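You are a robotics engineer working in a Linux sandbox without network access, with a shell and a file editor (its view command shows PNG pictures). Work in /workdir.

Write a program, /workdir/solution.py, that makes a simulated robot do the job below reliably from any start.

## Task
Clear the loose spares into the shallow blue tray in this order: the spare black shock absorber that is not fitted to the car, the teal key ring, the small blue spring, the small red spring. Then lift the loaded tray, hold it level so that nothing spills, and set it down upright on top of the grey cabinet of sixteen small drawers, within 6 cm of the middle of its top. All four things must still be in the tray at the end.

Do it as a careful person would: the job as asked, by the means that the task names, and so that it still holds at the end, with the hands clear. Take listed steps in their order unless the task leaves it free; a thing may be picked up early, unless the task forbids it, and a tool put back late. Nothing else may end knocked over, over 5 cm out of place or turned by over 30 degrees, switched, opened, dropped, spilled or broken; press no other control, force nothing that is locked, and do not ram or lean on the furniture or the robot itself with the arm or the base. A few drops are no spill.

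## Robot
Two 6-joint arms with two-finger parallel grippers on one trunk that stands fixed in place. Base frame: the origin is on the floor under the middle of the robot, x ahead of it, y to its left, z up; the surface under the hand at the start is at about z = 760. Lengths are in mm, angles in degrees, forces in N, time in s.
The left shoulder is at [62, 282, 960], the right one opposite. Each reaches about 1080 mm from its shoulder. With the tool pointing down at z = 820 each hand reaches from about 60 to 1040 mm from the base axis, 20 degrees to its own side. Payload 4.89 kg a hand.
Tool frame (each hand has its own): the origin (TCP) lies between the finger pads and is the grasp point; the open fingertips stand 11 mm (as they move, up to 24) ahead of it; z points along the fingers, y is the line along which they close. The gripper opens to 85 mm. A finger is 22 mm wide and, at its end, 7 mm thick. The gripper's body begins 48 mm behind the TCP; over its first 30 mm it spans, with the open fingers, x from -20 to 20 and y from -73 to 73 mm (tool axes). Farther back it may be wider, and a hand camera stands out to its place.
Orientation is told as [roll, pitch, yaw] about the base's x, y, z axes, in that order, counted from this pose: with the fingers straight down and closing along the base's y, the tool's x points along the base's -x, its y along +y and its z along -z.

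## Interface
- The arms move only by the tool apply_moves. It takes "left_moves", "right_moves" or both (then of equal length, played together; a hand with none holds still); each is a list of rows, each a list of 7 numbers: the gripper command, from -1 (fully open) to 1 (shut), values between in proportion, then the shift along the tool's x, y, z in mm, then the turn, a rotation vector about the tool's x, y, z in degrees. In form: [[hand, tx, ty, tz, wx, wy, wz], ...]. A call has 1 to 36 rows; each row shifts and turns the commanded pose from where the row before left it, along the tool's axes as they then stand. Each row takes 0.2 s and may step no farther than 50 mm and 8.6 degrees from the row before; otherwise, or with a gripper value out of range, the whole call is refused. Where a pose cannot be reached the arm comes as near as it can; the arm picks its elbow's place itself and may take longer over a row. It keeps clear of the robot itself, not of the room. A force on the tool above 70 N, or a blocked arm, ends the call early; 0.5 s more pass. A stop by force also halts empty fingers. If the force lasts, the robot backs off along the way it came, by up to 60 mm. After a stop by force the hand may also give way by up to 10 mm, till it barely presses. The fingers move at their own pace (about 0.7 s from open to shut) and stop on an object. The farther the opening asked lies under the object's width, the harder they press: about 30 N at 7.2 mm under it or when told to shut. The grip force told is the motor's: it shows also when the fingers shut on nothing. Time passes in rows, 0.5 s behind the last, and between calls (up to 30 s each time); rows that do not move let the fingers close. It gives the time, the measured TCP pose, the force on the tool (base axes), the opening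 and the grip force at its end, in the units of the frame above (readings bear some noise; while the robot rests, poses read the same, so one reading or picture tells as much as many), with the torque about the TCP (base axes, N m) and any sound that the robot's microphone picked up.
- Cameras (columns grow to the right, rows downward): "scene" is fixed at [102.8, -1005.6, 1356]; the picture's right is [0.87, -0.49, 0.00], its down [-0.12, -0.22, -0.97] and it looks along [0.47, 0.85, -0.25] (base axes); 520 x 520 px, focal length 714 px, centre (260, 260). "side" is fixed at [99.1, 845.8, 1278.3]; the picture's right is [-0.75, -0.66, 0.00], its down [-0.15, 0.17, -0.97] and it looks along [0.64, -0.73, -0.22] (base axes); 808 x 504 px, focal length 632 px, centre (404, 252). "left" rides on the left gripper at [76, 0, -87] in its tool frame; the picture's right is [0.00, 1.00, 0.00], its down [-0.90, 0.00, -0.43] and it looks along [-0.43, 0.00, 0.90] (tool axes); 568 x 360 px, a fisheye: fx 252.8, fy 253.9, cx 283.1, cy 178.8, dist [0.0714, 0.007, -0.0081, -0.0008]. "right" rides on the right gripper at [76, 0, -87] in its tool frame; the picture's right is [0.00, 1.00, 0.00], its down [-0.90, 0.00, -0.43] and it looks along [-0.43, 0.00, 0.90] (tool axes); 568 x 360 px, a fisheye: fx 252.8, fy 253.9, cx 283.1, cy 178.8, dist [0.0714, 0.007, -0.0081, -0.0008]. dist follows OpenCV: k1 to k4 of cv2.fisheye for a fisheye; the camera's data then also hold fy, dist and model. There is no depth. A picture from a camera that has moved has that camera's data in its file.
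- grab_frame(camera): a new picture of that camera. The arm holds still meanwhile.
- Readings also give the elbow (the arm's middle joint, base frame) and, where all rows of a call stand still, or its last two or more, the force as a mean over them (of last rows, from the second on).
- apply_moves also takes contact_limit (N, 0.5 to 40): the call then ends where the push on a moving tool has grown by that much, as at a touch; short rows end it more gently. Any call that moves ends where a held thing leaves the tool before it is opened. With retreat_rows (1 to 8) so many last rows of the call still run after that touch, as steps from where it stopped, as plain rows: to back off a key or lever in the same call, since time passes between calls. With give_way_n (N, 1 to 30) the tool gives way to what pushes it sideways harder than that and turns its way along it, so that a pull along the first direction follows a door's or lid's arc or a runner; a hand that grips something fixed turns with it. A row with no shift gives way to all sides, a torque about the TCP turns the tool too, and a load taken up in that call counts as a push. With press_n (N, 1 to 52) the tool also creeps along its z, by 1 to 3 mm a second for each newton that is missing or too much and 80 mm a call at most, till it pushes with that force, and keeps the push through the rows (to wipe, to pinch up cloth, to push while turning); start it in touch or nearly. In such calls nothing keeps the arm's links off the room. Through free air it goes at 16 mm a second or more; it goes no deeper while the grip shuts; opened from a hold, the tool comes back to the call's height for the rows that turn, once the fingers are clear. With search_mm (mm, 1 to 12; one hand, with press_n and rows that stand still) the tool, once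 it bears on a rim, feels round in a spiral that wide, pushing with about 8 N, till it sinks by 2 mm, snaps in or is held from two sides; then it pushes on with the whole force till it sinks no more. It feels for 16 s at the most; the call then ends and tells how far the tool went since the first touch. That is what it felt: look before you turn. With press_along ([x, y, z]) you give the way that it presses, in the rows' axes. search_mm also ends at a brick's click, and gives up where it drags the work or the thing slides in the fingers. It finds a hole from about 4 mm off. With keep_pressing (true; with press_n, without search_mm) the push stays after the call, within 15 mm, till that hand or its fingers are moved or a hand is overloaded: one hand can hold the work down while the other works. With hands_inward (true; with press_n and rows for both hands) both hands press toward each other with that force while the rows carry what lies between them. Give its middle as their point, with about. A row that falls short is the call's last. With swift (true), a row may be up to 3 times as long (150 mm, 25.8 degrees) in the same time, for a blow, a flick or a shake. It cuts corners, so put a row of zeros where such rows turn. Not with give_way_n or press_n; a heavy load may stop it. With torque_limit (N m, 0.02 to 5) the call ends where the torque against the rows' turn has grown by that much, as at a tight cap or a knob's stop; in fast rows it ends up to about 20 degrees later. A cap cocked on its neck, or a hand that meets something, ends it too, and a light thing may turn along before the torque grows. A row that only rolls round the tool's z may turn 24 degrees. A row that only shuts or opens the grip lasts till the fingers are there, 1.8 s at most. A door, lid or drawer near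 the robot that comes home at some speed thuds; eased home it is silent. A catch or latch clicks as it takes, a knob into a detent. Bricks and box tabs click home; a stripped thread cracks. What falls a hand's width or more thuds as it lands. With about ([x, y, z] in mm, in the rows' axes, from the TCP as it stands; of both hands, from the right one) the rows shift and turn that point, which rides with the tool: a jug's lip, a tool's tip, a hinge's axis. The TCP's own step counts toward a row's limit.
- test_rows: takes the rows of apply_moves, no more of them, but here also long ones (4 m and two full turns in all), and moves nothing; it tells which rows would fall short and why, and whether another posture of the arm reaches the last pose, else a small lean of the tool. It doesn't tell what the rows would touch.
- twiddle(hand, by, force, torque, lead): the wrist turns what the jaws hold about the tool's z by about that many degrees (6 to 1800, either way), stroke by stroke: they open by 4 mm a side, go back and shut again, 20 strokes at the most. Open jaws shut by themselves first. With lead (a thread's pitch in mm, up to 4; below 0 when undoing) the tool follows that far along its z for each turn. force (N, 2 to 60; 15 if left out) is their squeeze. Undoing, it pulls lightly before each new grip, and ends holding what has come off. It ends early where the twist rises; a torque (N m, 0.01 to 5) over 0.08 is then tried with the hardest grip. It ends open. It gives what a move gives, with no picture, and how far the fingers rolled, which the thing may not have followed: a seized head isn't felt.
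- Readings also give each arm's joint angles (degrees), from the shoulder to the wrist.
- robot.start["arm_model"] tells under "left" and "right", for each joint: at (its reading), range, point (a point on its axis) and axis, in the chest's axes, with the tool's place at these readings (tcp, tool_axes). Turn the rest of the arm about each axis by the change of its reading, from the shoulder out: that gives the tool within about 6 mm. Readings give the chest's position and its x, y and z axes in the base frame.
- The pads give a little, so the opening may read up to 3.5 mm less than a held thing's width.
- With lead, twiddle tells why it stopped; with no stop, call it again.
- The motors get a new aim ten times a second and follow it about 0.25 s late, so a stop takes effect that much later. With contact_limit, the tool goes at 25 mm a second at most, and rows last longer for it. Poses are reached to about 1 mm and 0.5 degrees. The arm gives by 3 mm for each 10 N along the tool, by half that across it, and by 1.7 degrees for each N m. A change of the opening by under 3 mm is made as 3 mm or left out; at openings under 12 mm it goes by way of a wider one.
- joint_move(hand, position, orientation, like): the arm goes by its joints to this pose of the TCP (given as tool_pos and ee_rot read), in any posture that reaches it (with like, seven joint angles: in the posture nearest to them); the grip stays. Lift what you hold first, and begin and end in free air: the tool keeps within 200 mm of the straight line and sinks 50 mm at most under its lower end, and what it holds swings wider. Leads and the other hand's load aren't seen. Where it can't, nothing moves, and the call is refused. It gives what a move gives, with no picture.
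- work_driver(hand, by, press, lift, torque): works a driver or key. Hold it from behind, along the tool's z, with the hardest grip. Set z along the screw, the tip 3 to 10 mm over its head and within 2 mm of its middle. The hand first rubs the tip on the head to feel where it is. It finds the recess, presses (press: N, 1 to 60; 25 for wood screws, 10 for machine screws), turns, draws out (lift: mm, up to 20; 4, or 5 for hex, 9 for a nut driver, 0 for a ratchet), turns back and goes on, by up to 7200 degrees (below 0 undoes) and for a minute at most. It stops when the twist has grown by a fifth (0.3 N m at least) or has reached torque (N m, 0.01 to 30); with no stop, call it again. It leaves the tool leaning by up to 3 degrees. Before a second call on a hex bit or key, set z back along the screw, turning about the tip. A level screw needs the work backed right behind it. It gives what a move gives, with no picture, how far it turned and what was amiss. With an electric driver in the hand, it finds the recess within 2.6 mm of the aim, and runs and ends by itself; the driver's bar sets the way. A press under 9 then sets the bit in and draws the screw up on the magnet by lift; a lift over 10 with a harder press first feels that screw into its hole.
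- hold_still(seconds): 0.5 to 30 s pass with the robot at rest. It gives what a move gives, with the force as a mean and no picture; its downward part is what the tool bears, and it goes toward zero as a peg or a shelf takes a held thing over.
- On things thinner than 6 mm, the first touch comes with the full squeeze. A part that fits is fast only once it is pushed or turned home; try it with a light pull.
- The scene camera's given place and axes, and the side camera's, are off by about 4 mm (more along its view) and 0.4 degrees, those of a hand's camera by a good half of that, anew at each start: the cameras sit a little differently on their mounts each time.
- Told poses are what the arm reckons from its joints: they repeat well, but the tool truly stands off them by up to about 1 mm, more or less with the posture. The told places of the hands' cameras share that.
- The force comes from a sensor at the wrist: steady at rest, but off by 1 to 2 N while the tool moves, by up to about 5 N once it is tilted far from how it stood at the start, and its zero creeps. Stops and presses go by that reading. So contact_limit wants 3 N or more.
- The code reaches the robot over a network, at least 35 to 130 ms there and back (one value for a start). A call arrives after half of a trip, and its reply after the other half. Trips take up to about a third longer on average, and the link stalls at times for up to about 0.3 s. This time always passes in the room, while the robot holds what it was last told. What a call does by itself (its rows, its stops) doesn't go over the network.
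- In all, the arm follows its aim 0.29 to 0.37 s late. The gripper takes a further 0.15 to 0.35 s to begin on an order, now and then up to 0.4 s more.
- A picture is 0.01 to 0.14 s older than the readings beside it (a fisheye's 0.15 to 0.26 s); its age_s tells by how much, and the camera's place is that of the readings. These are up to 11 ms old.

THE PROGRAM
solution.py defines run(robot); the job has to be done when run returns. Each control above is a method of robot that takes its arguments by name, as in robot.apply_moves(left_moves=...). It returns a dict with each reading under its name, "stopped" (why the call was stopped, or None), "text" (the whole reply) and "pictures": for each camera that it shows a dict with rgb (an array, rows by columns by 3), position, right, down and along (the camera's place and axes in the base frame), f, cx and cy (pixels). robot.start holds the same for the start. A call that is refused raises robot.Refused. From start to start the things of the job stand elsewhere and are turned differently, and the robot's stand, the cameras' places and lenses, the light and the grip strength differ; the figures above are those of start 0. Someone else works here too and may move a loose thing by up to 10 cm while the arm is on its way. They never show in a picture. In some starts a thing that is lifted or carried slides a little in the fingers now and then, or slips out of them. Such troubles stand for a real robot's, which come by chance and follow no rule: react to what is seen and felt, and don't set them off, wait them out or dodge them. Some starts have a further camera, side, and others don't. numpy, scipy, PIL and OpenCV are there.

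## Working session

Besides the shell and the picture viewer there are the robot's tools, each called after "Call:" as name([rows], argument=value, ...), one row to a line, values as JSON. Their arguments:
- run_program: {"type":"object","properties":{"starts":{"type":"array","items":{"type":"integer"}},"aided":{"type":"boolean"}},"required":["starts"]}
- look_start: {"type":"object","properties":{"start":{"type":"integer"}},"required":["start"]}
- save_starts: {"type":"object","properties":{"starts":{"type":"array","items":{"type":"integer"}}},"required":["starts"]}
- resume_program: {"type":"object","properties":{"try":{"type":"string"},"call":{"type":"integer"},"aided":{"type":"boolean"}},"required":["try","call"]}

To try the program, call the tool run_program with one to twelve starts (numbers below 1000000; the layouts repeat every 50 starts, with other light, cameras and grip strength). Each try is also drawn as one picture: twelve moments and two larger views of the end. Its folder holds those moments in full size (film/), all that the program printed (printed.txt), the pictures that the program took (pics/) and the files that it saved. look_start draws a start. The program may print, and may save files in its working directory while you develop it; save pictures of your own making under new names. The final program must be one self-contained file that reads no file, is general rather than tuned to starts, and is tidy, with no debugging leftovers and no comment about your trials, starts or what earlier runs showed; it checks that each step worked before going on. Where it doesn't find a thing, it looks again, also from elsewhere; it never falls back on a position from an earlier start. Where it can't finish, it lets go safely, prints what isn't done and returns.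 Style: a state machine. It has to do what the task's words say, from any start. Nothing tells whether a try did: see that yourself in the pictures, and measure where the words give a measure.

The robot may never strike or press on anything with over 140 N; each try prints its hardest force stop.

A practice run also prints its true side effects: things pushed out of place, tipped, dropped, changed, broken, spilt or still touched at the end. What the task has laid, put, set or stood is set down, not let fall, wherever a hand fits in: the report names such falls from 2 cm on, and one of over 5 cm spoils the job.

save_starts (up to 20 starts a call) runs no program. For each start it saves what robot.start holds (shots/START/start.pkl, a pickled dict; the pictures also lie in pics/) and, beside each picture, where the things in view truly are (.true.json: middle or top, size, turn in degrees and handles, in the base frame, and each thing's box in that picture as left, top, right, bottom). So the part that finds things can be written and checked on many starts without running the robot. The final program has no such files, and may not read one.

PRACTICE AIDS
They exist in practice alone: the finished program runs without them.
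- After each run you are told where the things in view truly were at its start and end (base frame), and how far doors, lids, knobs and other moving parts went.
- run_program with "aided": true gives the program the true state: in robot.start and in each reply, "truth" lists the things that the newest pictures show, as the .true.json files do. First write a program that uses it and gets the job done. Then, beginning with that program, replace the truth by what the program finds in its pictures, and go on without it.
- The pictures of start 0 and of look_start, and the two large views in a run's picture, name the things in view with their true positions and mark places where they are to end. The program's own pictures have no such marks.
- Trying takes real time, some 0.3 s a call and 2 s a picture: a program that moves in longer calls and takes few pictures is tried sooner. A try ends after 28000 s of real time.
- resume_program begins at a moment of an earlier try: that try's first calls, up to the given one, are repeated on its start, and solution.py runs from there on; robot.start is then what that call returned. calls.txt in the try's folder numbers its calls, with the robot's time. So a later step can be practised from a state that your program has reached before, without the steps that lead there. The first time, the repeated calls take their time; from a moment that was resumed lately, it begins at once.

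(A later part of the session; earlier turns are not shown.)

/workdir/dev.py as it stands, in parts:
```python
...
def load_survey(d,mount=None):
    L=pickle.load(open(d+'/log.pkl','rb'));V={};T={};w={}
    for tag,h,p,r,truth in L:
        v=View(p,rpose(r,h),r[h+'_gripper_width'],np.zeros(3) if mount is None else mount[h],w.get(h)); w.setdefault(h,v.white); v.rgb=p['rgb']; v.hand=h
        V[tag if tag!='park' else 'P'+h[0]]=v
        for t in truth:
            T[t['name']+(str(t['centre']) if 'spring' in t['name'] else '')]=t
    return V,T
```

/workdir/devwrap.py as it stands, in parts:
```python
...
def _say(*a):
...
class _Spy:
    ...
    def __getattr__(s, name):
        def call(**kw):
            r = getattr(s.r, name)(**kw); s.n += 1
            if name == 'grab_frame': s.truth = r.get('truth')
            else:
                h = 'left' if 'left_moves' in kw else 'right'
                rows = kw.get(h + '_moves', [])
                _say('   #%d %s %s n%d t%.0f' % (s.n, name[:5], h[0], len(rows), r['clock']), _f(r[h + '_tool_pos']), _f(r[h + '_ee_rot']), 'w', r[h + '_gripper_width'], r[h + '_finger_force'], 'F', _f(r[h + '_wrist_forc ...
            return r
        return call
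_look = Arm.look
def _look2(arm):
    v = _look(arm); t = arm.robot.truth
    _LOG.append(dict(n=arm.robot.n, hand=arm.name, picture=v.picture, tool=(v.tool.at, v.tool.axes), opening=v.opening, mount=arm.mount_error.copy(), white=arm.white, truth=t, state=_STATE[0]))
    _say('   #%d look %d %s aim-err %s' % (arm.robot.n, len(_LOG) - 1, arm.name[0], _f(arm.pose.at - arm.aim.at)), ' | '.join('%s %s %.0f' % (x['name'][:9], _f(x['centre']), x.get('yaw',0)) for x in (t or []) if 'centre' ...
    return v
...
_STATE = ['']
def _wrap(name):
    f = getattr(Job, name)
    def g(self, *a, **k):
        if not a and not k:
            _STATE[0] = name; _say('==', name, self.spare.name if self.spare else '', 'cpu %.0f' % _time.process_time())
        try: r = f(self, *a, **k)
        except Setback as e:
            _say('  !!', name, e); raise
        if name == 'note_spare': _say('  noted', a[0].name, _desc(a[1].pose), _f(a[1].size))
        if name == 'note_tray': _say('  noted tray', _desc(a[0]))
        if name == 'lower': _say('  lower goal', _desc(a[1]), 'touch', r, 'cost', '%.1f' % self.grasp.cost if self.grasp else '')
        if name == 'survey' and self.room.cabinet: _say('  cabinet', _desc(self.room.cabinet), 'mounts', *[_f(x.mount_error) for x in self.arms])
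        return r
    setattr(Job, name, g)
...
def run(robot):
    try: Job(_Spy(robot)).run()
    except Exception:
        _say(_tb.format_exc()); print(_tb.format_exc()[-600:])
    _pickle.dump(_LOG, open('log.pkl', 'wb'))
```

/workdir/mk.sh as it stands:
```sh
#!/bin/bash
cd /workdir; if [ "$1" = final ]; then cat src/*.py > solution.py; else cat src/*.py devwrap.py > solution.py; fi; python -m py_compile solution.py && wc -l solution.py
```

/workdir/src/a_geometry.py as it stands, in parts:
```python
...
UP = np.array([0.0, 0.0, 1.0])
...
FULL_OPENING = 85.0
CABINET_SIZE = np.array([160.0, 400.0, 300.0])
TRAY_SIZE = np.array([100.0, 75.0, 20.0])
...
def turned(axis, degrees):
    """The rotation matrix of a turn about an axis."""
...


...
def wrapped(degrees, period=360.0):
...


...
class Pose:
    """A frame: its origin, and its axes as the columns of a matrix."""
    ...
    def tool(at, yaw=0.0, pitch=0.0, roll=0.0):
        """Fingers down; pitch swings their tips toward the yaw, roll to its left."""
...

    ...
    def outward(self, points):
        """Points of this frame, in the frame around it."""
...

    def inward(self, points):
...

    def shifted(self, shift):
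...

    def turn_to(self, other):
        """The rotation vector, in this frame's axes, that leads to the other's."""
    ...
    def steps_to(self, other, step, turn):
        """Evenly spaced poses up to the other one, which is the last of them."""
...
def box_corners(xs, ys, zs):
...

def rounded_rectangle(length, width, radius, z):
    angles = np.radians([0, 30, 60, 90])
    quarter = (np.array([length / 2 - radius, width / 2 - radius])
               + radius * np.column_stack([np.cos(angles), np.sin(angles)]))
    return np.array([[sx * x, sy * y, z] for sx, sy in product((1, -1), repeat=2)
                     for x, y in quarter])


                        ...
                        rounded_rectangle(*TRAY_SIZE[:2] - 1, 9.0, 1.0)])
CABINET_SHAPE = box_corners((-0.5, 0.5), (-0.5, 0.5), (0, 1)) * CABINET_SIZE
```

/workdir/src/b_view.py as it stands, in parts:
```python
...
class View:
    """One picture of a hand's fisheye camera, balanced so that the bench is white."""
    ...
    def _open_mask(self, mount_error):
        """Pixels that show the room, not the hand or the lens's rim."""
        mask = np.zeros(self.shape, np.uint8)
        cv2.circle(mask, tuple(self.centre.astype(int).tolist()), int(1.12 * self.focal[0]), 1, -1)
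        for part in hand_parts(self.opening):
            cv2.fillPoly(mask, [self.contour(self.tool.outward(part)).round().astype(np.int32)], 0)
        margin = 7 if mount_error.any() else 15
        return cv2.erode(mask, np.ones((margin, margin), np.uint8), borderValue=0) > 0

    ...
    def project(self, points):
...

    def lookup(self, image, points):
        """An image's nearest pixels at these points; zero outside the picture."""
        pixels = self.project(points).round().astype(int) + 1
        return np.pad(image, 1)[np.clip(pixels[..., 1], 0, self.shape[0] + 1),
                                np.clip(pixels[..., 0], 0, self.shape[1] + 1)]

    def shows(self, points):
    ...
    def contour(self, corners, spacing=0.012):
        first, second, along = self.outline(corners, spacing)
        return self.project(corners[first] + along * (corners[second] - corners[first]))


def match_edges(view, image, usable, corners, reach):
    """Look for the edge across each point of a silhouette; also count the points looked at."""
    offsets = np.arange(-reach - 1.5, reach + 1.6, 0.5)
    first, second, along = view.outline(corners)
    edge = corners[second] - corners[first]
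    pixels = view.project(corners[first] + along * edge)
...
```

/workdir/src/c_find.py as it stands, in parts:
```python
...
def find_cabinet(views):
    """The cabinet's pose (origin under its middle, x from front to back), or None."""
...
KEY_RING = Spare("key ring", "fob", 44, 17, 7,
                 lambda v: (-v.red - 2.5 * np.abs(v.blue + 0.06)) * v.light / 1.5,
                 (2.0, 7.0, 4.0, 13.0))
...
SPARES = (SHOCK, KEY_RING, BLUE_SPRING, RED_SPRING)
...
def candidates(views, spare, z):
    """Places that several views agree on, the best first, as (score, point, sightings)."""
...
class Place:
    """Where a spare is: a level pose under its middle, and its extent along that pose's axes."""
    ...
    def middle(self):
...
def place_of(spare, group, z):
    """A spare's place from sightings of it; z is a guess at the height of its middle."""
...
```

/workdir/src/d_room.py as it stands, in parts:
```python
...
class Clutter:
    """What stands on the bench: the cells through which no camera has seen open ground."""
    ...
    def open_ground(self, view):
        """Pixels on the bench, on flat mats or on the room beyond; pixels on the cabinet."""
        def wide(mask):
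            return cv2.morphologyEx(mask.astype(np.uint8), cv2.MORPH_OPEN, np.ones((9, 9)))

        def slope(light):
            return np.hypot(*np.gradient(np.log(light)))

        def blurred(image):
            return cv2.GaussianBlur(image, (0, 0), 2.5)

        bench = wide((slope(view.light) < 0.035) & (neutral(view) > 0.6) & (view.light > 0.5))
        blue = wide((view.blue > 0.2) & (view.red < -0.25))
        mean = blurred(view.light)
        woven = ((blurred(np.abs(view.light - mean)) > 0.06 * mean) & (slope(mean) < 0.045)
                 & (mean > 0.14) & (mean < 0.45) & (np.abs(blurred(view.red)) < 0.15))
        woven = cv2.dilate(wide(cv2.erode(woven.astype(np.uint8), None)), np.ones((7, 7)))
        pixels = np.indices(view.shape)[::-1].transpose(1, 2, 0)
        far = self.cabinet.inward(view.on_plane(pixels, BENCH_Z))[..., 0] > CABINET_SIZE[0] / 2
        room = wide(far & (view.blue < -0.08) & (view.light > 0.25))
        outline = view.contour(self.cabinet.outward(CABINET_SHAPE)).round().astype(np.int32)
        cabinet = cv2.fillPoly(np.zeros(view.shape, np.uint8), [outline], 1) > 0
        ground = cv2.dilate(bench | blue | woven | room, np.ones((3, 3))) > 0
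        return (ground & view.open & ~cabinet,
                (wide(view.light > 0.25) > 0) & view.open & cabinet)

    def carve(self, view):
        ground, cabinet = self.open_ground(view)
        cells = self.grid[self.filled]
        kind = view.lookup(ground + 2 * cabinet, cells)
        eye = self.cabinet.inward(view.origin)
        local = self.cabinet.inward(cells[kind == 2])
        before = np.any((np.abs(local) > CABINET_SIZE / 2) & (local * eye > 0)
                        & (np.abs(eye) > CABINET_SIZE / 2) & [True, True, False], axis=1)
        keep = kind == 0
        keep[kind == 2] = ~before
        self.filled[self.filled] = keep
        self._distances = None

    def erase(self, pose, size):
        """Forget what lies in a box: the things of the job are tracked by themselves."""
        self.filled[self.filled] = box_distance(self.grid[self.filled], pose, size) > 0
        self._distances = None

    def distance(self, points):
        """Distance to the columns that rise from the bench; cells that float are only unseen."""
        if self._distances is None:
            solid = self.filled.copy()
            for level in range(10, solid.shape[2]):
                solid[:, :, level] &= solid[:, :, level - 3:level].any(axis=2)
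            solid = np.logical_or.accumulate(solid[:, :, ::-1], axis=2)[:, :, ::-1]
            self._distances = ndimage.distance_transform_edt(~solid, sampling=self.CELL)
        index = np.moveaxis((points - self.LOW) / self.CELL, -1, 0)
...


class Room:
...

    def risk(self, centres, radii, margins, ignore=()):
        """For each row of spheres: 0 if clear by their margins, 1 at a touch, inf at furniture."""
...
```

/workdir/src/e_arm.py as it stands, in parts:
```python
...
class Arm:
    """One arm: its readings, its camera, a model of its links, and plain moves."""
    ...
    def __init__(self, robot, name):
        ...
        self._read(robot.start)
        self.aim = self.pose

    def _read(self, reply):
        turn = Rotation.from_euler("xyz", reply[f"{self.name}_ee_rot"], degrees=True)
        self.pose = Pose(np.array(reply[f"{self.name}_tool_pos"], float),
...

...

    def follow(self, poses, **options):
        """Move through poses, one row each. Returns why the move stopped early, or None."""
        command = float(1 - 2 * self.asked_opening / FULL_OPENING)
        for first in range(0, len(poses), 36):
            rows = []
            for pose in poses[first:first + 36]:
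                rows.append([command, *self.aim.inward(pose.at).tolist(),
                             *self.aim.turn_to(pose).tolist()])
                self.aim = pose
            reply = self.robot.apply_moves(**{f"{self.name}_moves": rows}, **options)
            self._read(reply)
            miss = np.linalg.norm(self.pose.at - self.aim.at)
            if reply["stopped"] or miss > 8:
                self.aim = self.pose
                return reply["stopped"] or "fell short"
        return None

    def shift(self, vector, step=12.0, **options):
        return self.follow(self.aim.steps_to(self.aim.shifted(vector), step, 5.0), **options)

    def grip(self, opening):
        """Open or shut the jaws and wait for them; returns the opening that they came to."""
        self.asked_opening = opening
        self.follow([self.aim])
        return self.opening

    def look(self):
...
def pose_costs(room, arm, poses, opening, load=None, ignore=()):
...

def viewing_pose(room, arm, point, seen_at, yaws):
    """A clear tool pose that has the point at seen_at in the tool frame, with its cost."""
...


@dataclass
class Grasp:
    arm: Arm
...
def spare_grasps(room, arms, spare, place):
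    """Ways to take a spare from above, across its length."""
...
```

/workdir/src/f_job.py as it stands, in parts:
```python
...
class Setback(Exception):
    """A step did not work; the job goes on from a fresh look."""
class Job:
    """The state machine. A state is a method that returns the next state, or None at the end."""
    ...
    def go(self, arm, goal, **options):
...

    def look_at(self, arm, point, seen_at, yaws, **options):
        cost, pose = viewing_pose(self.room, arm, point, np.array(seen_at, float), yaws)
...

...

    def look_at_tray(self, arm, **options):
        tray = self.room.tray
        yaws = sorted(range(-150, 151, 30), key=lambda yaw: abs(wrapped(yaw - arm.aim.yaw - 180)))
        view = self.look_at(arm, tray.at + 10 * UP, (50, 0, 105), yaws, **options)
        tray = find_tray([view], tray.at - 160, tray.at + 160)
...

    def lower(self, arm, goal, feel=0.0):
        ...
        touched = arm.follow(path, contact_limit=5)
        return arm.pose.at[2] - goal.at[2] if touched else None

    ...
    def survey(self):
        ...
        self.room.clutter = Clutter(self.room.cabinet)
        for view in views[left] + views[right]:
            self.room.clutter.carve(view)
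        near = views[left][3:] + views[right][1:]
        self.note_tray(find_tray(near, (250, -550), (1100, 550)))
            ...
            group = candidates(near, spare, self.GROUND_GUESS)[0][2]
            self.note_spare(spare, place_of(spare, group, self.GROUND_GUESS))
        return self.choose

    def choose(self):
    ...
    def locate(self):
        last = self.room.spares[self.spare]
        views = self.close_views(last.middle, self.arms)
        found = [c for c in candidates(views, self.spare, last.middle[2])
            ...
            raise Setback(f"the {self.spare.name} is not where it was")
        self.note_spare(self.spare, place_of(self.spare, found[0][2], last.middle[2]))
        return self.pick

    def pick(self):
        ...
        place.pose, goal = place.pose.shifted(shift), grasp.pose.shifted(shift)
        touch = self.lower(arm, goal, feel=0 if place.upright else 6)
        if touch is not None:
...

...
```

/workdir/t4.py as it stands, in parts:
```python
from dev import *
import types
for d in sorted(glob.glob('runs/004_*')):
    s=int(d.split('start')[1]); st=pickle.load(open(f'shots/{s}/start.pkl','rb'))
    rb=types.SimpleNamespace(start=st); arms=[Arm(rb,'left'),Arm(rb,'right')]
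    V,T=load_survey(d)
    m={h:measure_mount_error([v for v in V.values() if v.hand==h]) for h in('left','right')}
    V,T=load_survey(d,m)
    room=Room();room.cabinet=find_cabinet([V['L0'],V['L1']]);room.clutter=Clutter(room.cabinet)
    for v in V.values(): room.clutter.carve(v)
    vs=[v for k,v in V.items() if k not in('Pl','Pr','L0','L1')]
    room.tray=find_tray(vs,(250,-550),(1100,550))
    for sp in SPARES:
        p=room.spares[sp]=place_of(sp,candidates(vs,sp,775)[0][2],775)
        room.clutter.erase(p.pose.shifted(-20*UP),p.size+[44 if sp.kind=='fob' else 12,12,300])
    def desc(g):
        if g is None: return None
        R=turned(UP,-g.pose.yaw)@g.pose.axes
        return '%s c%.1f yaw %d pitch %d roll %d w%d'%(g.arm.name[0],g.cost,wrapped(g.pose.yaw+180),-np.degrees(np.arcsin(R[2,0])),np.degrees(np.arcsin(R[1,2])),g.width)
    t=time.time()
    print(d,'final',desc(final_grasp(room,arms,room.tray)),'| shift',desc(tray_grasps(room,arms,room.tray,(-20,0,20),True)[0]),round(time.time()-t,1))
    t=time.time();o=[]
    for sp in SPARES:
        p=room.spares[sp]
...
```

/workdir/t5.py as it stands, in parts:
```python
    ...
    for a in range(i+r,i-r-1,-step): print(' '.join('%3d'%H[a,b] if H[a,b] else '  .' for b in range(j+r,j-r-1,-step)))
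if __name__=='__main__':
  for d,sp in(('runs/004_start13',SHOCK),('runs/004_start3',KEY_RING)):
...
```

```bash
cd /workdir && sed -n '/noted tray/,$p' runs/006_start0/log.txt | cut -c1-260; cat > lg.py <<'E'
from dev import *
def load(d):
    L=pickle.load(open(d+'/log.pkl','rb')); V=[]
    mount={}
    for e in L: mount[e['hand']]=e['mount']
    for e in L:
        v=View(e['picture'],Pose(*e['tool']),e['opening'],mount[e['hand']],e['white']); v.rgb=e['picture']['rgb']; v.e=e; v.truth={}
        for t in e['truth'] or []: v.truth.setdefault(t['name'],[]).append(t)
        V.append(v)
    return V
def show(d,idx,cols=2,sc=1.0,out='v/a.png',crop=None):
    L=pickle.load(open(d+'/log.pkl','rb')); ims=[]
    for i in idx:
        im=L[i]['picture']['rgb']
        if crop: im=im[crop[1]:crop[3],crop[0]:crop[2]]
        im=cv2.resize(np.ascontiguousarray(im[:,:,::-1]),None,fx=sc,fy=sc,interpolation=cv2.INTER_CUBIC if sc>1 else cv2.INTER_AREA)
        cv2.putText(im,'%d %s'%(i,L[i]['state']),(4,14),0,0.45,(0,255,255),1); ims.append(im)
    grid(ims,cols,out)
def grid(ims,cols,out='v/a.png'):
    ims=list(ims)
    while len(ims)%cols: ims.append(ims[0]*0)
    cv2.imwrite(out,np.vstack([np.hstack(ims[i:i+cols]) for i in range(0,len(ims),cols)]))
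if __name__=='__main__':
    a=sys.argv; show(a[1],eval(a[2]),int(a[3]),float(a[4]),crop=eval(a[5]) if len(a)>5 else None)
E
python lg.py runs/006_start0 "range(14,25)" 3 0.85
```

```text
  noted tray [585.4 45.8 760.0] yaw 68.6 tilt 0.0
  noted shock absorber [877.1 -227.5 780.3] yaw 79.4 tilt 0.0 [62.0 18.0 16.0]
  noted key ring [911.5 75.8 775.1] yaw 170.3 tilt 0.0 [44.0 17.0 7.0]
  noted blue spring [800.1 187.5 760.0] yaw 0.0 tilt 0.0 [14.0 14.0 24.0]
  noted red spring [691.3 38.1 760.0] yaw 0.0 tilt 0.0 [14.0 14.0 24.0]
  cabinet [986.1 310.7 760.0] yaw -0.2 tilt 0.0 mounts [-1.7 0.6 0.4] [-1.3 2.1 2.9]
== choose  cpu 6
== locate shock absorber cpu 6
   #30 apply r n1 t47 [619.7 -199.7 979.8] [-0.1 -0.1 90.0] w 85.3 0.2 F [0.1 0.2 0.3] 
   #31 apply r n32 t54 [871.4 -282.6 916.8] [-0.1 -15.9 0.0] w 85.3 0.2 F [-0.2 -1.7 1.0] 
   #32 look 14 r aim-err [-0.1 -0.1 0.1] shock abs [884.0 -228.0 781.0] -90 | parts tra [586.0 48.0 770.0] -111 | key ring [908.0 76.0 777.0] 180 | shock spr [800.0 190.0 772.0] -4 | shock spr [691.0 40.0 772.0] -150
   #33 apply r n15 t58 [889.4 -172.5 916.1] [0.0 -8.1 -0.2] w 85.3 0.1 F [-0.1 -0.8 0.8] 
   #34 look 15 r aim-err [-0.0 0.0 -0.1] shock abs [884.0 -228.0 781.0] -90 | parts tra [586.0 48.0 770.0] -111 | key ring [908.0 76.0 777.0] 180 | shock spr [800.0 190.0 772.0] -4 | shock spr [691.0 40.0 772.0] -150
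  noted shock absorber [882.7 -228.2 774.4] yaw 83.1 tilt 0.0 [62.0 18.0 16.0]
== pick shock absorber cpu 7
   #35 apply r n14 t63 [880.4 -226.9 852.9] [-7.9 6.1 75.2] w 85.3 0.1 F [-0.1 -0.6 0.4] 
   #36 apply r n1 t65 [880.4 -226.9 852.9] [-7.9 6.1 75.1] w 37.3 0.0 F [0.0 -0.6 0.5] 
   #37 look 16 r aim-err [0.3 -0.5 -0.5] shock abs [884.0 -228.0 781.0] -90 | parts tra [586.0 48.0 770.0] -111 | key ring [908.0 76.0 777.0] 180 | shock spr [800.0 190.0 772.0] -4 | shock spr [691.0 40.0 772.0] -150
   #38 apply r n30 t72 [880.5 -224.9 799.6] [-7.9 6.0 75.1] w 37.5 0.4 F [-0.6 -0.9 4.3] 
  lower goal [880.9 -225.1 803.4] yaw 75 pitch -6 roll 8 touch None cost 14.9
   #39 apply r n1 t73 [880.4 -224.6 799.6] [-8.0 6.0 75.1] w 15.9 30.0 F [-1.6 -0.5 6.2] 
   #40 apply r n5 t75 [880.5 -224.9 847.5] [-7.9 6.0 75.1] w 15.9 30.2 F [0.0 -0.5 0.2] 
   #41 look 17 r aim-err [-0.4 0.2 0.1] shock abs [883.0 -227.0 828.0] -96 | parts tra [586.0 48.0 770.0] -111 | key ring [908.0 76.0 777.0] 180 | shock spr [800.0 190.0 772.0] -4 | shock spr [691.0 40.0 772.0] -150
== put shock absorber cpu 8
   #42 apply r n17 t79 [584.4 96.9 874.5] [0.3 -0.1 90.0] w 15.9 30.0 F [0.1 -0.2 -0.1] 
   #43 look 18 r aim-err [-1.0 1.1 -0.5] shock abs [585.0 97.0 855.0] -82 | parts tra [586.0 48.0 770.0] -111 | key ring [908.0 76.0 777.0] 180 | shock spr [800.0 190.0 772.0] -4 | shock spr [691.0 40.0 772.0] -150
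  noted tray [585.8 48.4 760.0] yaw 68.7 tilt 0.0
   #44 apply r n22 t85 [581.2 33.6 840.0] [-8.0 5.9 -19.4] w 15.9 29.5 F [0.2 1.0 -0.1] 
   #45 look 19 r aim-err [0.2 0.9 -0.2] shock abs [578.0 31.0 821.0] 170 | parts tra [586.0 48.0 770.0] -111 | key ring [908.0 76.0 777.0] 180 | shock spr [800.0 190.0 772.0] -4 | shock spr [691.0 40.0 772.0] -150
   #46 apply r n24 t91 [581.0 34.1 791.0] [-8.0 5.9 -19.3] w 15.9 29.9 F [0.2 0.5 0.3] stopped in row 24 (right hand): the force on the tool changed by as much as was asked; the commanded pose now lies on the row's line, as far along as the tool got
  lower goal [581.0 32.7 790.2] yaw -19 pitch -6 roll 8 touch 0.8466627782162277 cost 14.9
   #47 apply r n1 t92 [580.9 34.2 791.0] [-8.0 5.9 -19.3] w 15.9 29.6 F [0.1 0.5 0.1] 
   #48 apply r n1 t94 [581.0 34.1 791.0] [-8.0 5.9 -19.3] w 20.5 0.1 F [0.0 0.6 -0.1] 
   #49 apply r n7 t96 [580.6 33.9 841.2] [-8.0 5.9 -19.3] w 20.5 0.1 F [0.3 0.7 -0.7] 
   #50 apply r n1 t97 [580.6 33.9 841.3] [-8.0 5.9 -19.3] w 85.3 0.0 F [0.1 0.7 -0.4] 
   #51 apply r n5 t99 [629.1 23.1 874.4] [-0.2 0.3 -29.8] w 85.3 0.2 F [-0.5 -0.1 0.1] 
   #52 look 20 r aim-err [0.0 -0.3 -0.6] shock abs [578.0 32.0 772.0] 170 | parts tra [586.0 48.0 770.0] -111 | key ring [908.0 76.0 777.0] 180 | shock spr [800.0 190.0 772.0] -4 | shock spr [691.0 40.0 772.0] -150
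  noted tray [586.3 47.7 760.0] yaw 68.8 tilt 0.0
== choose shock absorber cpu 9
== locate key ring cpu 9
   #53 apply l n1 t100 [379.9 380.3 1199.8] [-0.1 0.1 -0.1] w 85.3 0.1 F [-0.5 -0.3 0.2] 
   #54 apply r n15 t104 [380.5 -379.8 1200.0] [0.2 0.0 -0.1] w 85.3 0.1 F [0.0 -0.2 0.0] 
   #55 apply l n18 t109 [886.2 20.4 904.2] [-0.1 -23.7 0.2] w 85.3 0.0 F [-0.5 -0.1 0.8] 
   #56 look 21 l aim-err [-1.9 -0.4 -0.8] shock abs [578.0 32.0 772.0] 170 | parts tra [586.0 48.0 770.0] -111 | key ring [908.0 76.0 777.0] 180 | shock spr [800.0 190.0 772.0] -4 | shock spr [691.0 40.0 772.0] -150
   #57 apply l n10 t112 [850.5 82.7 904.3] [-0.1 -23.9 59.7] w 85.3 0.0 F [-1.0 -0.7 0.4] 
   #58 look 22 l aim-err [-1.7 -0.3 -0.7] shock abs [578.0 32.0 772.0] 170 | parts tra [586.0 48.0 770.0] -111 | key ring [908.0 76.0 777.0] 180 | shock spr [800.0 190.0 772.0] -4 | shock spr [691.0 40.0 772.0] -150
  noted key ring [906.5 73.1 785.8] yaw 169.4 tilt 0.0 [44.0 17.0 7.0]
== pick key ring cpu 9
   #59 apply l n17 t116 [380.1 380.8 1199.9] [-0.2 -0.3 0.2] w 85.3 0.0 F [-0.2 -0.1 -0.2] 
   #60 apply r n19 t122 [898.1 68.3 863.6] [4.1 -29.8 19.4] w 85.3 0.0 F [-0.3 -2.8 1.4] 
   #61 apply r n1 t124 [898.3 68.3 862.8] [4.1 -29.9 19.4] w 42.4 0.1 F [0.0 -3.0 1.3] 
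   #62 look 23 r aim-err [0.3 0.1 -1.2] shock abs [578.0 32.0 772.0] 170 | parts tra [586.0 48.0 770.0] -111 | key ring [908.0 76.0 777.0] 180 | shock spr [800.0 190.0 772.0] -4 | shock spr [691.0 40.0 772.0] -150
   #63 apply r n30 t131 [893.4 69.8 807.0] [4.1 -29.9 19.4] w 42.4 0.1 F [0.4 -2.6 1.8] 
  lower goal [893.2 69.4 814.0] yaw 19 pitch 30 roll -4 touch None cost 5.4
   #64 apply r n1 t133 [893.4 69.8 807.0] [4.1 -29.8 19.4] w 0.0 23.9 F [0.7 -2.6 1.6] 
   #65 apply r n5 t135 [893.1 69.8 856.8] [4.1 -29.8 19.4] w 0.0 24.3 F [0.2 -2.8 1.2] 
   #66 look 24 r aim-err [-0.1 0.4 -1.2] shock abs [578.0 32.0 772.0] 170 | parts tra [586.0 48.0 770.0] -111 | key ring [908.0 76.0 777.0] 180 | shock spr [800.0 190.0 772.0] -4 | shock spr [691.0 40.0 772.0] -150
  !! pick the key ring is not in the hand
```

View /workdir/v/a.png

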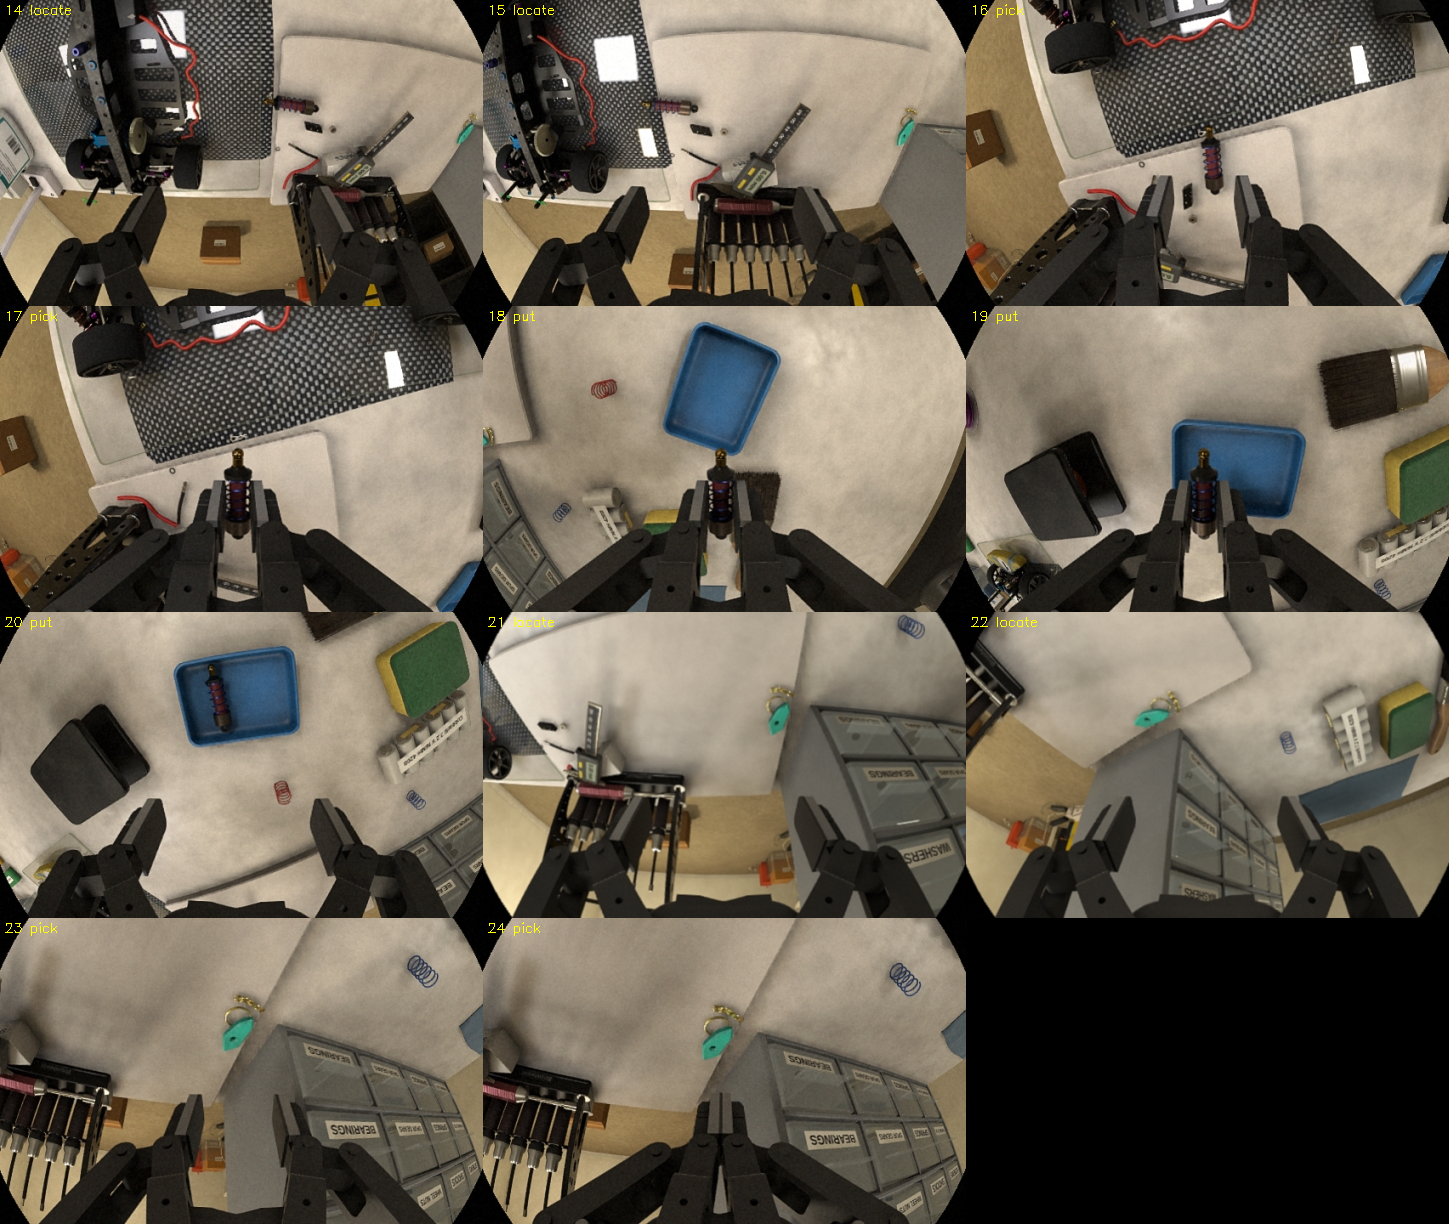

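```bash
cd /workdir && python - <<'E'
def sub(p,a,b,n=1):
    s=open(p).read(); assert a in s,(p,a); open(p,'w').write(s.replace(a,b) if n==0 else s.replace(a,b,n))
def between(p,a,b,new):
    s=open(p).read(); i=s.index(a); j=s.index(b,i); open(p,'w').write(s[:i]+new+s[j:])
open('ed.py','w').write('''def sub(p,a,b,n=1):
    p='/workdir/src/'+p; s=open(p).read(); assert a in s,(p,a); open(p,'w').write(s.replace(a,b) if n==0 else s.replace(a,b,n))
def between(p,a,b,new):
    p='/workdir/src/'+p; s=open(p).read(); i=s.index(a); j=s.index(b,i) if b else len(s); open(p,'w').write(s[:i]+new+s[j:])
''')
from ed import *
# silhouettes
sub('b_view.py','''        return self.project(corners[first] + along * (corners[second] - corners[first]))


def match_edges''','''        return self.project(corners[first] + along * (corners[second] - corners[first]))

    def silhouette(self, corners):
        outline = self.contour(corners).round().astype(np.int32)
        return cv2.fillPoly(np.zeros(self.shape, np.uint8), [outline], 1) > 0


def match_edges''')
sub('b_view.py','''            cv2.fillPoly(mask, [self.contour(self.tool.outward(part)).round().astype(np.int32)], 0)
''','''            mask[self.silhouette(self.tool.outward(part))] = 0
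''')
between('d_room.py','        outline = view.contour(self.cabinet','        cells = self.grid','''        cabinet = view.silhouette(self.cabinet.outward(CABINET_SHAPE))
        ground = cv2.dilate(bench | blue | woven | room, np.ones((3, 3))) > 0
        return (ground & view.open & ~cabinet,
                (wide(view.light > 0.25) > 0) & view.open & cabinet)

    def carve(self, view, bodies):
        """Free the cells before open ground, and before bodies that are tracked by themselves."""
        ground, cabinet = self.open_ground(view)
        for corners in bodies:
            if view.shows(corners).any():
                ground |= view.silhouette(corners) & view.open & ~cabinet
''')
between('d_room.py','    def erase','    def distance','')
sub('d_room.py','''    def risk(self''','''    def take_in(self, views):
        """Learn from views what else stands on the bench."""
        bodies = [] if self.tray is None else [self.tray.outward(box_around(TRAY_SIZE + [8, 8, 2]))]
        for spare, place in self.spares.items():
            corners = box_around(place.size + [10, 10, 3])
            if spare.kind == "fob":
                corners = np.vstack([corners, box_corners((20, 48), (-20, 20), (0, 4))])
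            bodies.append(place.pose.outward(corners))
        for view in views:
            self.clutter.carve(view, bodies)

    def risk(self''')
sub('a_geometry.py','''def rounded_rectangle''','''def box_around(size):
    """The corners of a box that stands on the origin."""
    return box_corners((-0.5, 0.5), (-0.5, 0.5), (0, 1)) * size


def rounded_rectangle''')
sub('a_geometry.py','box_corners((-0.5, 0.5), (-0.5, 0.5), (0, 1)) * CABINET_SIZE','box_around(CABINET_SIZE)')
# no separate aim
sub('e_arm.py','        self.aim = self.pose\n\n    def _read','\n    def _read')
between('e_arm.py','    def follow','    def look','''    def follow(self, poses, **options):
        """Move through poses, one row each. Returns why the move stopped early, or None."""
        command = float(1 - 2 * self.asked_opening / FULL_OPENING)
        rows = [[command, *before.inward(pose.at).tolist(), *before.turn_to(pose).tolist()]
                for before, pose in zip([self.pose, *poses], poses)]
        for first in range(0, len(rows), 36):
            reply = self.robot.apply_moves(**{f"{self.name}_moves": rows[first:first + 36]},
                                           **options)
            self._read(reply)
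            if reply["stopped"]:
                return reply["stopped"]
            if np.linalg.norm(self.pose.at - poses[first:first + 36][-1].at) > 8:
                return "it fell short"
        return None

    def shift(self, vector, step=12.0, **options):
        return self.follow(self.pose.steps_to(self.pose.shifted(vector), step, 5.0), **options)

    def grip(self, opening):
        """Open or shut the jaws and wait for them; returns the opening that they came to."""
        if opening != self.asked_opening:
            self.asked_opening = opening
            self.follow([self.pose])
        return self.opening

''')
sub('e_arm.py','arm.aim','arm.pose',0); sub('f_job.py','arm.aim','arm.pose',0)
between('e_arm.py','def viewing_pose','@dataclass\nclass Grasp','''def viewing_poses(room, arm, point, seen_at, yaws):
    """Clear tool poses of one orientation that have the point at each of seen_at in the tool
    frame, or as much to one side. Returns their cost and the poses; yaws are in order of liking.
    """
    poses, costs = [], []
    for (rank, yaw), pitch, roll, aside in product(enumerate(yaws), range(0, 45, 8),
                                                   (0, -15, 15), (0, -40, 40)):
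        axes = Pose.tool(point, yaw, pitch, roll).axes
        poses += [Pose(point - axes @ np.add(at, (0, aside, 0)), axes) for at in seen_at]
        costs.append(0.15 * rank + (pitch / 25) ** 2 + (roll / 20) ** 2 + (aside / 50) ** 2)
    costs += pose_costs(room, arm, poses, arm.opening).reshape(len(costs), -1).sum(axis=1)
    first = costs.argmin() * len(seen_at)
    return costs.min(), poses[first:first + len(seen_at)]


''')
between('f_job.py','    def look_at(self','    def look_at_tray','''    def look_at(self, arms, point, seen_at, yaws, **options):
        """Views of a point by the arm that is best placed for it."""
        plans = [(*viewing_poses(self.room, arm, point, seen_at, yaws), arm) for arm in arms]
        cost, poses, arm = min(plans, key=lambda plan: plan[0] - plan[2].side * point[1] / 400)
        if not np.isfinite(cost):
            raise Setback("there is no place to look from")
        views = []
        for pose in poses:
            self.go(arm, pose, **options)
            views.append(arm.look())
        return views

    def close_views(self, point):
        return self.look_at(self.arms, point, ((30, 55, 125), (30, -55, 125)),
                            (0, -30, 30, -60, 60, -90, 90))

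    def note_spare(self, spare, place):
        self.room.spares[spare] = place

    def note_tray(self, tray):
        self.room.tray = tray

''')
sub('f_job.py','''        view = self.look_at(arm, tray.at + 10 * UP, (50, 0, 105), yaws, **options)''','''        view, = self.look_at([arm], tray.at + 10 * UP, [(50, 0, 105)], yaws, **options)''')
sub('f_job.py','''        for view in views[left] + views[right]:
            self.room.clutter.carve(view)
''','')
sub('f_job.py','''self.GROUND_GUESS))
        return self.choose''','''self.GROUND_GUESS))
        self.room.take_in(views[left] + views[right])
        return self.choose''')
sub('f_job.py','self.close_views(last.middle, self.arms)','self.close_views(last.middle)')
sub('f_job.py','''last.middle[2]))
        return self.pick''','''last.middle[2]))
        self.room.take_in(views)
        return self.pick''')
sub('f_job.py','feel=0 if place.upright else 6','feel=0 if place.upright else 10')
E
sed -i "s/ aim-err %s' % (arm.robot.n, len(_LOG) - 1, arm.name\[0\], _f(arm.pose.at - arm.aim.at))/' % (arm.robot.n, len(_LOG) - 1, arm.name[0])/; s/r\['stopped'\] or ''/(r['stopped'] or '')[:110]/" devwrap.py
python - <<'E'
s=open('/workdir/devwrap.py').read()
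s=s.replace("""if 'centre' in x and x['name'] in ('shock absorber','parts tray','key ring','shock spring'))""","""if 'centre' in x and x['name'] in ('shock absorber','parts tray','key ring','shock spring') and _new(x))""")
s=s.replace("_look = Arm.look\n","""def _new(x):
    k = (x['name'], tuple(x['centre']), x.get('yaw')); n = k not in _TRUTH; _TRUTH[k] = 1
    return n
_look = Arm.look
""")
open('/workdir/devwrap.py','w').write(s)
E
./mk.sh
```

```text
1316 solution.py
```

Call:
run_program(starts=[0], aided=true)

```text
start 0: the program ran to its end; ended at 116 s after 57 calls; force stops 0; side effects: none; picture: runs/007_start0/film.png
truly, at the start (base frame, mm): shock absorber middle [884.0, -228.0, 781.0], turned -90.0 degrees; parts tray middle [586.0, 48.0, 770.0], turned -111.0 degrees; key ring middle [908.0, 76.0, 777.0], turned 180.0 degrees; shock spring middle [800.0, 190.0, 772.0], turned -4.0 degrees; shock spring middle [691.0, 40.0, 772.0], turned -150.0 degrees; small parts cabinet top top [985.0, 315.0, 1060.0], turned -90.0 degrees
truly, at the end (base frame, mm): shock absorber middle [593.0, 65.0, 772.0], turned 177.0 degrees; parts tray middle [586.0, 48.0, 770.0], turned -111.0 degrees; key ring middle [908.0, 76.0, 777.0], turned 180.0 degrees; shock spring middle [800.0, 190.0, 772.0], turned -4.0 degrees; shock spring middle [691.0, 40.0, 772.0], turned -150.0 degrees; small parts cabinet top top [985.0, 315.0, 1060.0], turned -90.0 degrees; wire spool middle [400.0, -300.0, 775.0], turned -90.0 degrees
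truly, parts that move: upper wheel nuts drawer slides from 0 (shut) to 125 (open) mm: 0 at the start, 0 to 0 on the way, 0 at the end; upper washers drawer slides from 0 (shut) to 125 (open) mm: 0 at the start, 0 to 0 on the way, 0 at the end; drive pins drawer slides from 0 (shut) to 125 (open) mm: 0 at the start, 0 to 0 on the way, 0 at the end; lower wheel nuts drawer slides from 0 (shut) to 125 (open) mm: 0 at the start, 0 to 0 on the way, 0 at the end; upper screws drawer slides from 0 (shut) to 125 (open) mm: 0 at the start, 0 to 0 on the way, 0 at the end; lower washers drawer slides from 0 (shut) to 125 (open) mm: 0 at the start, 0 to 0 on the way, 0 at the end; shocks drawer slides from 0 (shut) to 125 (open) mm: 0 at the start, 0 to 0 on the way, 0 at the end; upper spur gears drawer slides from 0 (shut) to 125 (open) mm: 0 at the start, 0 to 0 on the way, 0 at the end
Setback: no clear way for the right arm.
```

```bash
cd /workdir && sed -n '/noted tray/,$p' runs/007_start0/log.txt | cut -c1-200
```

```text
  noted tray [585.5 45.3 760.0] yaw 68.6 tilt 0.0
  noted shock absorber [876.4 -226.7 779.4] yaw 78.0 tilt 0.0 [62.0 18.0 16.0]
  noted key ring [912.5 75.8 774.9] yaw 170.6 tilt 0.0 [44.0 17.0 7.0]
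  noted blue spring [800.2 187.0 760.0] yaw 0.0 tilt 0.0 [14.0 14.0 24.0]
  noted red spring [691.1 37.6 760.0] yaw 0.0 tilt 0.0 [14.0 14.0 24.0]
  cabinet [984.9 308.9 760.0] yaw 0.0 tilt 0.0 mounts [-1.6 0.7 0.3] [-1.4 2.1 3.0]
== choose  cpu 6
== locate shock absorber cpu 6
   #30 apply r n32 t54 [871.7 -280.7 916.7] [0.2 -16.0 0.1] w 85.3 0.0 F [-0.2 -1.5 1.1] 
   #31 look 14 r shock abs [884.0 -228.0 781.0] -90 | parts tra [586.0 48.0 770.0] -111 | key ring [908.0 76.0 777.0] 180 | shock spr [800.0 190.0 772.0] -4 | shock spr [691.0 40.0 772.0] -150
   #32 apply r n5 t56 [870.8 -172.3 916.5] [0.1 -16.1 0.1] w 85.3 0.1 F [0.2 -1.6 1.3] 
   #33 look 15 r 
  noted shock absorber [881.1 -227.6 777.7] yaw 82.0 tilt 0.0 [62.0 18.0 16.0]
== pick shock absorber cpu 8
   #34 apply r n15 t61 [880.9 -228.5 852.6] [-0.3 0.1 81.6] w 85.3 0.2 F [0.0 0.2 0.5] 
   #35 apply r n1 t63 [880.8 -228.3 852.9] [-0.3 0.1 81.5] w 34.3 0.1 F [-0.2 0.3 0.2] 
   #36 look 16 r 
   #37 apply r n34 t71 [883.8 -227.9 796.1] [0.1 0.0 82.1] w 34.3 0.0 F [-0.7 -0.4 3.8] 
  lower goal [883.2 -228.1 803.7] yaw 82 pitch -0 roll 0 touch None cost 0.1
   #38 apply r n1 t72 [883.8 -228.1 797.1] [0.0 0.0 82.1] w 15.9 29.4 F [-0.9 -0.4 6.1] 
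   #39 apply r n5 t74 [883.2 -227.8 843.6] [0.1 0.0 82.1] w 15.9 29.2 F [-0.1 -0.1 -0.4] 
   #40 look 17 r shock abs [884.0 -228.0 828.0] -89
== put shock absorber cpu 8
   #41 apply r n17 t78 [585.6 95.3 875.1] [0.1 0.3 90.2] w 15.9 29.6 F [0.1 0.1 0.0] 
   #42 look 18 r shock abs [586.0 95.0 859.0] -81
  noted tray [586.0 48.3 760.0] yaw 68.7 tilt 0.0
   #43 apply r n19 t83 [592.1 63.7 837.0] [0.1 0.0 -11.2] w 15.9 30.3 F [0.0 0.1 0.0] 
   #44 look 19 r shock abs [593.0 63.0 820.0] 177
   #45 apply r n24 t89 [593.1 64.9 788.4] [0.1 0.0 -11.2] w 15.9 30.2 F [0.0 -0.1 0.8] stopped in row 24 (right hand): the force on the tool changed by as much as was asked; the commanded pose now 
  lower goal [592.5 64.5 786.8] yaw -11 pitch -0 roll 0 touch 1.5962874673365377 cost 0.1
   #46 apply r n1 t90 [593.1 65.0 788.4] [0.1 0.0 -11.2] w 15.9 29.7 F [-0.1 0.0 0.3] 
   #47 apply r n1 t92 [592.4 65.6 788.4] [0.1 0.0 -11.2] w 20.5 0.1 F [-0.2 0.0 0.2] 
   #48 apply r n7 t94 [592.3 65.1 839.2] [0.1 0.0 -11.2] w 20.5 0.0 F [-0.1 -0.2 0.0] 
   #49 apply r n1 t95 [592.3 65.2 839.2] [0.1 0.0 -11.2] w 85.3 0.1 F [-0.2 -0.3 0.0] 
   #50 apply r n4 t97 [636.2 48.1 874.7] [0.2 0.1 0.1] w 85.3 0.0 F [-0.2 0.2 0.1] 
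   #51 look 20 r shock abs [593.0 65.0 772.0] 177
  noted tray [586.3 48.1 760.0] yaw 68.8 tilt 0.0
== choose shock absorber cpu 9
== locate key ring cpu 9
   #52 apply r n16 t101 [377.7 -377.9 1200.1] [0.0 -0.1 0.1] w 85.3 0.1 F [-0.2 0.3 0.2] 
   #53 apply l n18 t106 [898.7 51.8 903.9] [0.3 -23.7 29.8] w 85.3 0.0 F [-0.8 -0.2 0.4] 
   #54 look 21 l 
   #55 apply l n15 t110 [844.7 146.3 904.0] [0.0 -24.0 30.3] w 85.3 0.0 F [-1.0 0.0 0.4] 
   #56 look 22 l 
  noted key ring [914.3 78.4 773.7] yaw 168.8 tilt 0.0 [44.0 17.0 7.0]
== pick key ring cpu 9
   #57 apply l n16 t116 [379.8 381.6 1197.4] [0.2 -0.3 -0.1] w 85.3 0.1 F [-0.4 -0.3 0.2] 
  !! travel no clear way for the right arm
  !! go no clear way for the right arm
  !! pick no clear way for the right arm
```

```bash
cd /workdir && python - <<'E'
s=open('devwrap.py').read()
s=s.replace("""            _say('  !!', name, e); raise""","""            _say('  !!', name, e)
            if name == 'travel': _snap(self, 'fail', (a[0].name, a[1].at, a[1].axes))
            raise""")
s=s.replace("def _wrap(name):","""_SNAPS = []
def _snap(job, tag, extra=None):
    r = job.room; P = lambda p: None if p is None else (p.at.copy(), p.axes.copy())
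    _SNAPS.append(dict(tag=tag, n=len(_LOG), extra=extra, cabinet=P(r.cabinet), tray=P(r.tray), filled=None if r.clutter is None else np.packbits(r.clutter.filled),
        spares={s.name: (P(p.pose), p.size) for s, p in r.spares.items()}, contents={s.name: (P(p.pose), p.size) for s, p in job.contents.items()},
        arms=[(P(a.pose), a.opening, a.load) for a in job.arms], in_hand=P(job.in_hand), spare=job.spare and job.spare.name))
def _wrap(name):""")
s=s.replace("            _STATE[0] = name;","            _snap(self, name); _STATE[0] = name;")
s=s.replace("    _pickle.dump(_LOG, open('log.pkl', 'wb'))","    _pickle.dump(_LOG, open('log.pkl', 'wb')); _pickle.dump((_SNAPS, {k: v for k, v in robot.start.items() if k != 'pictures'}), open('snaps.pkl', 'wb'))")
open('devwrap.py','w').write(s)
s=open('lg.py').read()
s=s.replace("if __name__","""import types
def snaps(d): return pickle.load(open(d+'/snaps.pkl','rb'))[0]
def restore(d,i):
    S,st=pickle.load(open(d+'/snaps.pkl','rb')); s=S[i]; job=Job(types.SimpleNamespace(start=st)); r=job.room; P=lambda p: None if p is None else Pose(*p)
    by={x.name:x for x in SPARES}
    r.cabinet=P(s['cabinet']); r.tray=P(s['tray'])
    if s['filled'] is not None:
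        r.clutter=Clutter(r.cabinet); f=r.clutter.filled; r.clutter.filled=np.unpackbits(s['filled'])[:f.size].reshape(f.shape).astype(bool)
    r.spares={by[k]:Place(P(p),z) for k,(p,z) in s['spares'].items()}; job.contents={by[k]:Place(P(p),z) for k,(p,z) in s['contents'].items()}
    for a,(p,o,l) in zip(job.arms,s['arms']): a.pose=P(p); a.opening=a.asked_opening=o; a.load=l
    job.in_hand=P(s['in_hand']); job.spare=by.get(s['spare']); job.extra=s['extra']
    return job
def desc(p):
    R = turned(UP, -p.yaw) @ p.axes
    if p.axes[2, 2] > 0: return '%s yaw %.1f tilt %.1f' % (p.at, p.yaw, np.degrees(np.arccos(min(1, p.axes[2, 2]))))
    return '%s yaw %.0f pitch %.0f roll %.0f' % (p.at, wrapped(p.yaw + 180), -np.degrees(np.arcsin(R[2, 0])), np.degrees(np.arcsin(R[1, 2])))
def heights(room,c,r=16,step=2):
    C=room.clutter;C.distance(np.zeros((1,3)));solid=C._distances==0
    H=np.where(solid.any(2),solid.sum(2)*5-1,0)
    i,j=((c[:2]-C.LOW[:2])/5).round().astype(int)
    for a in range(i+r,i-r-1,-step): print(' '.join('%3d'%H[a,b] if H[a,b] else '  .' for b in range(j+r,j-r-1,-step)))
if __name__""")
open('lg.py','w').write(s)
E
python - <<'E'
from lg import *
import types
d='runs/007_start0'; V=load(d)
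st=pickle.load(open('shots/0/start.pkl','rb')); job=Job(types.SimpleNamespace(start=st)); room=job.room
room.cabinet=find_cabinet(V[2:4]); room.clutter=Clutter(room.cabinet)
room.spares[KEY_RING]=place_of(KEY_RING,candidates(V[21:23],KEY_RING,777)[0][2],777)
room.take_in(V[:14]+V[21:23])
G=spare_grasps(room,job.arms,KEY_RING,room.spares[KEY_RING])
for g in G[:6]:
    print(g.arm.name,desc(g.pose),round(g.cost,2),pose_costs(room,g.arm,[g.pose.shifted(50*UP)],85),pose_costs(room,g.arm,[g.pose.shifted(50*UP)],g.opening))
heights(room,room.spares[KEY_RING].middle)
E
```

```text
right [906.01  71.54 802.65] yaw 19 pitch 30 roll -8 15.89 [inf] [9.22]
left [906.01  71.54 802.65] yaw 19 pitch 30 roll -8 15.91 [inf] [9.23]
left [906.01  71.54 802.65] yaw -161 pitch -30 roll 8 16.34 [inf] [9.49]
  .   .   .   .   .   .   .   .   .   .   .   .   .   .   .   .   .
  .   .   .   .   .   .   .   .   .   .   .   .   .   .   .   .   .
  .   .   .   .   .   .   .   .   .   .   .   .   .   .   .   .   .
  .   .   .   .   .   .   .   .   .   .   .   .   .   .   .   .   .
  .   .   .   .   .   .   .   .   .   .   .   .   .   .   .   .   .
  .   .   .   .   .   .   .   .   .   .   .   .   .   .   .   .   .
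  .   .   .   .   .   .   .   .   .   .   .   .   .   .   .   .   .
  .   .   .   .   .   .   .   .   .   .   .   .   .   .   .   .   .
  .   .   .   .   .   .   .   .   .   .   .   .   .   .   .   .   .
  .   .   .   .   .   .   .   .   .   .   .   .   .   .   .   .   .
  .   .   .   .   .   .   .   .   .   .   .   .   .   .   .   .   .
  .   .   .   .   .   .   .   .   .   .   .   .   .   .   .   .   .
  .   .   .   .   .   .   .   .   .   .   .   .   .   .   .   .   .
  .   .   .   .   .   .   .   .   .   .   .   .   .   .   .   .   .
  .   .   .   .   .   .   .   .   .   .   .   .   .   .   .   .   .
  .   .   .   .   .   .   .   .   .   .   .   .   .   .   .   .   .
  .   .   .   .   .   .   .   .   .   .   .   .   .   .   .   .   .
```

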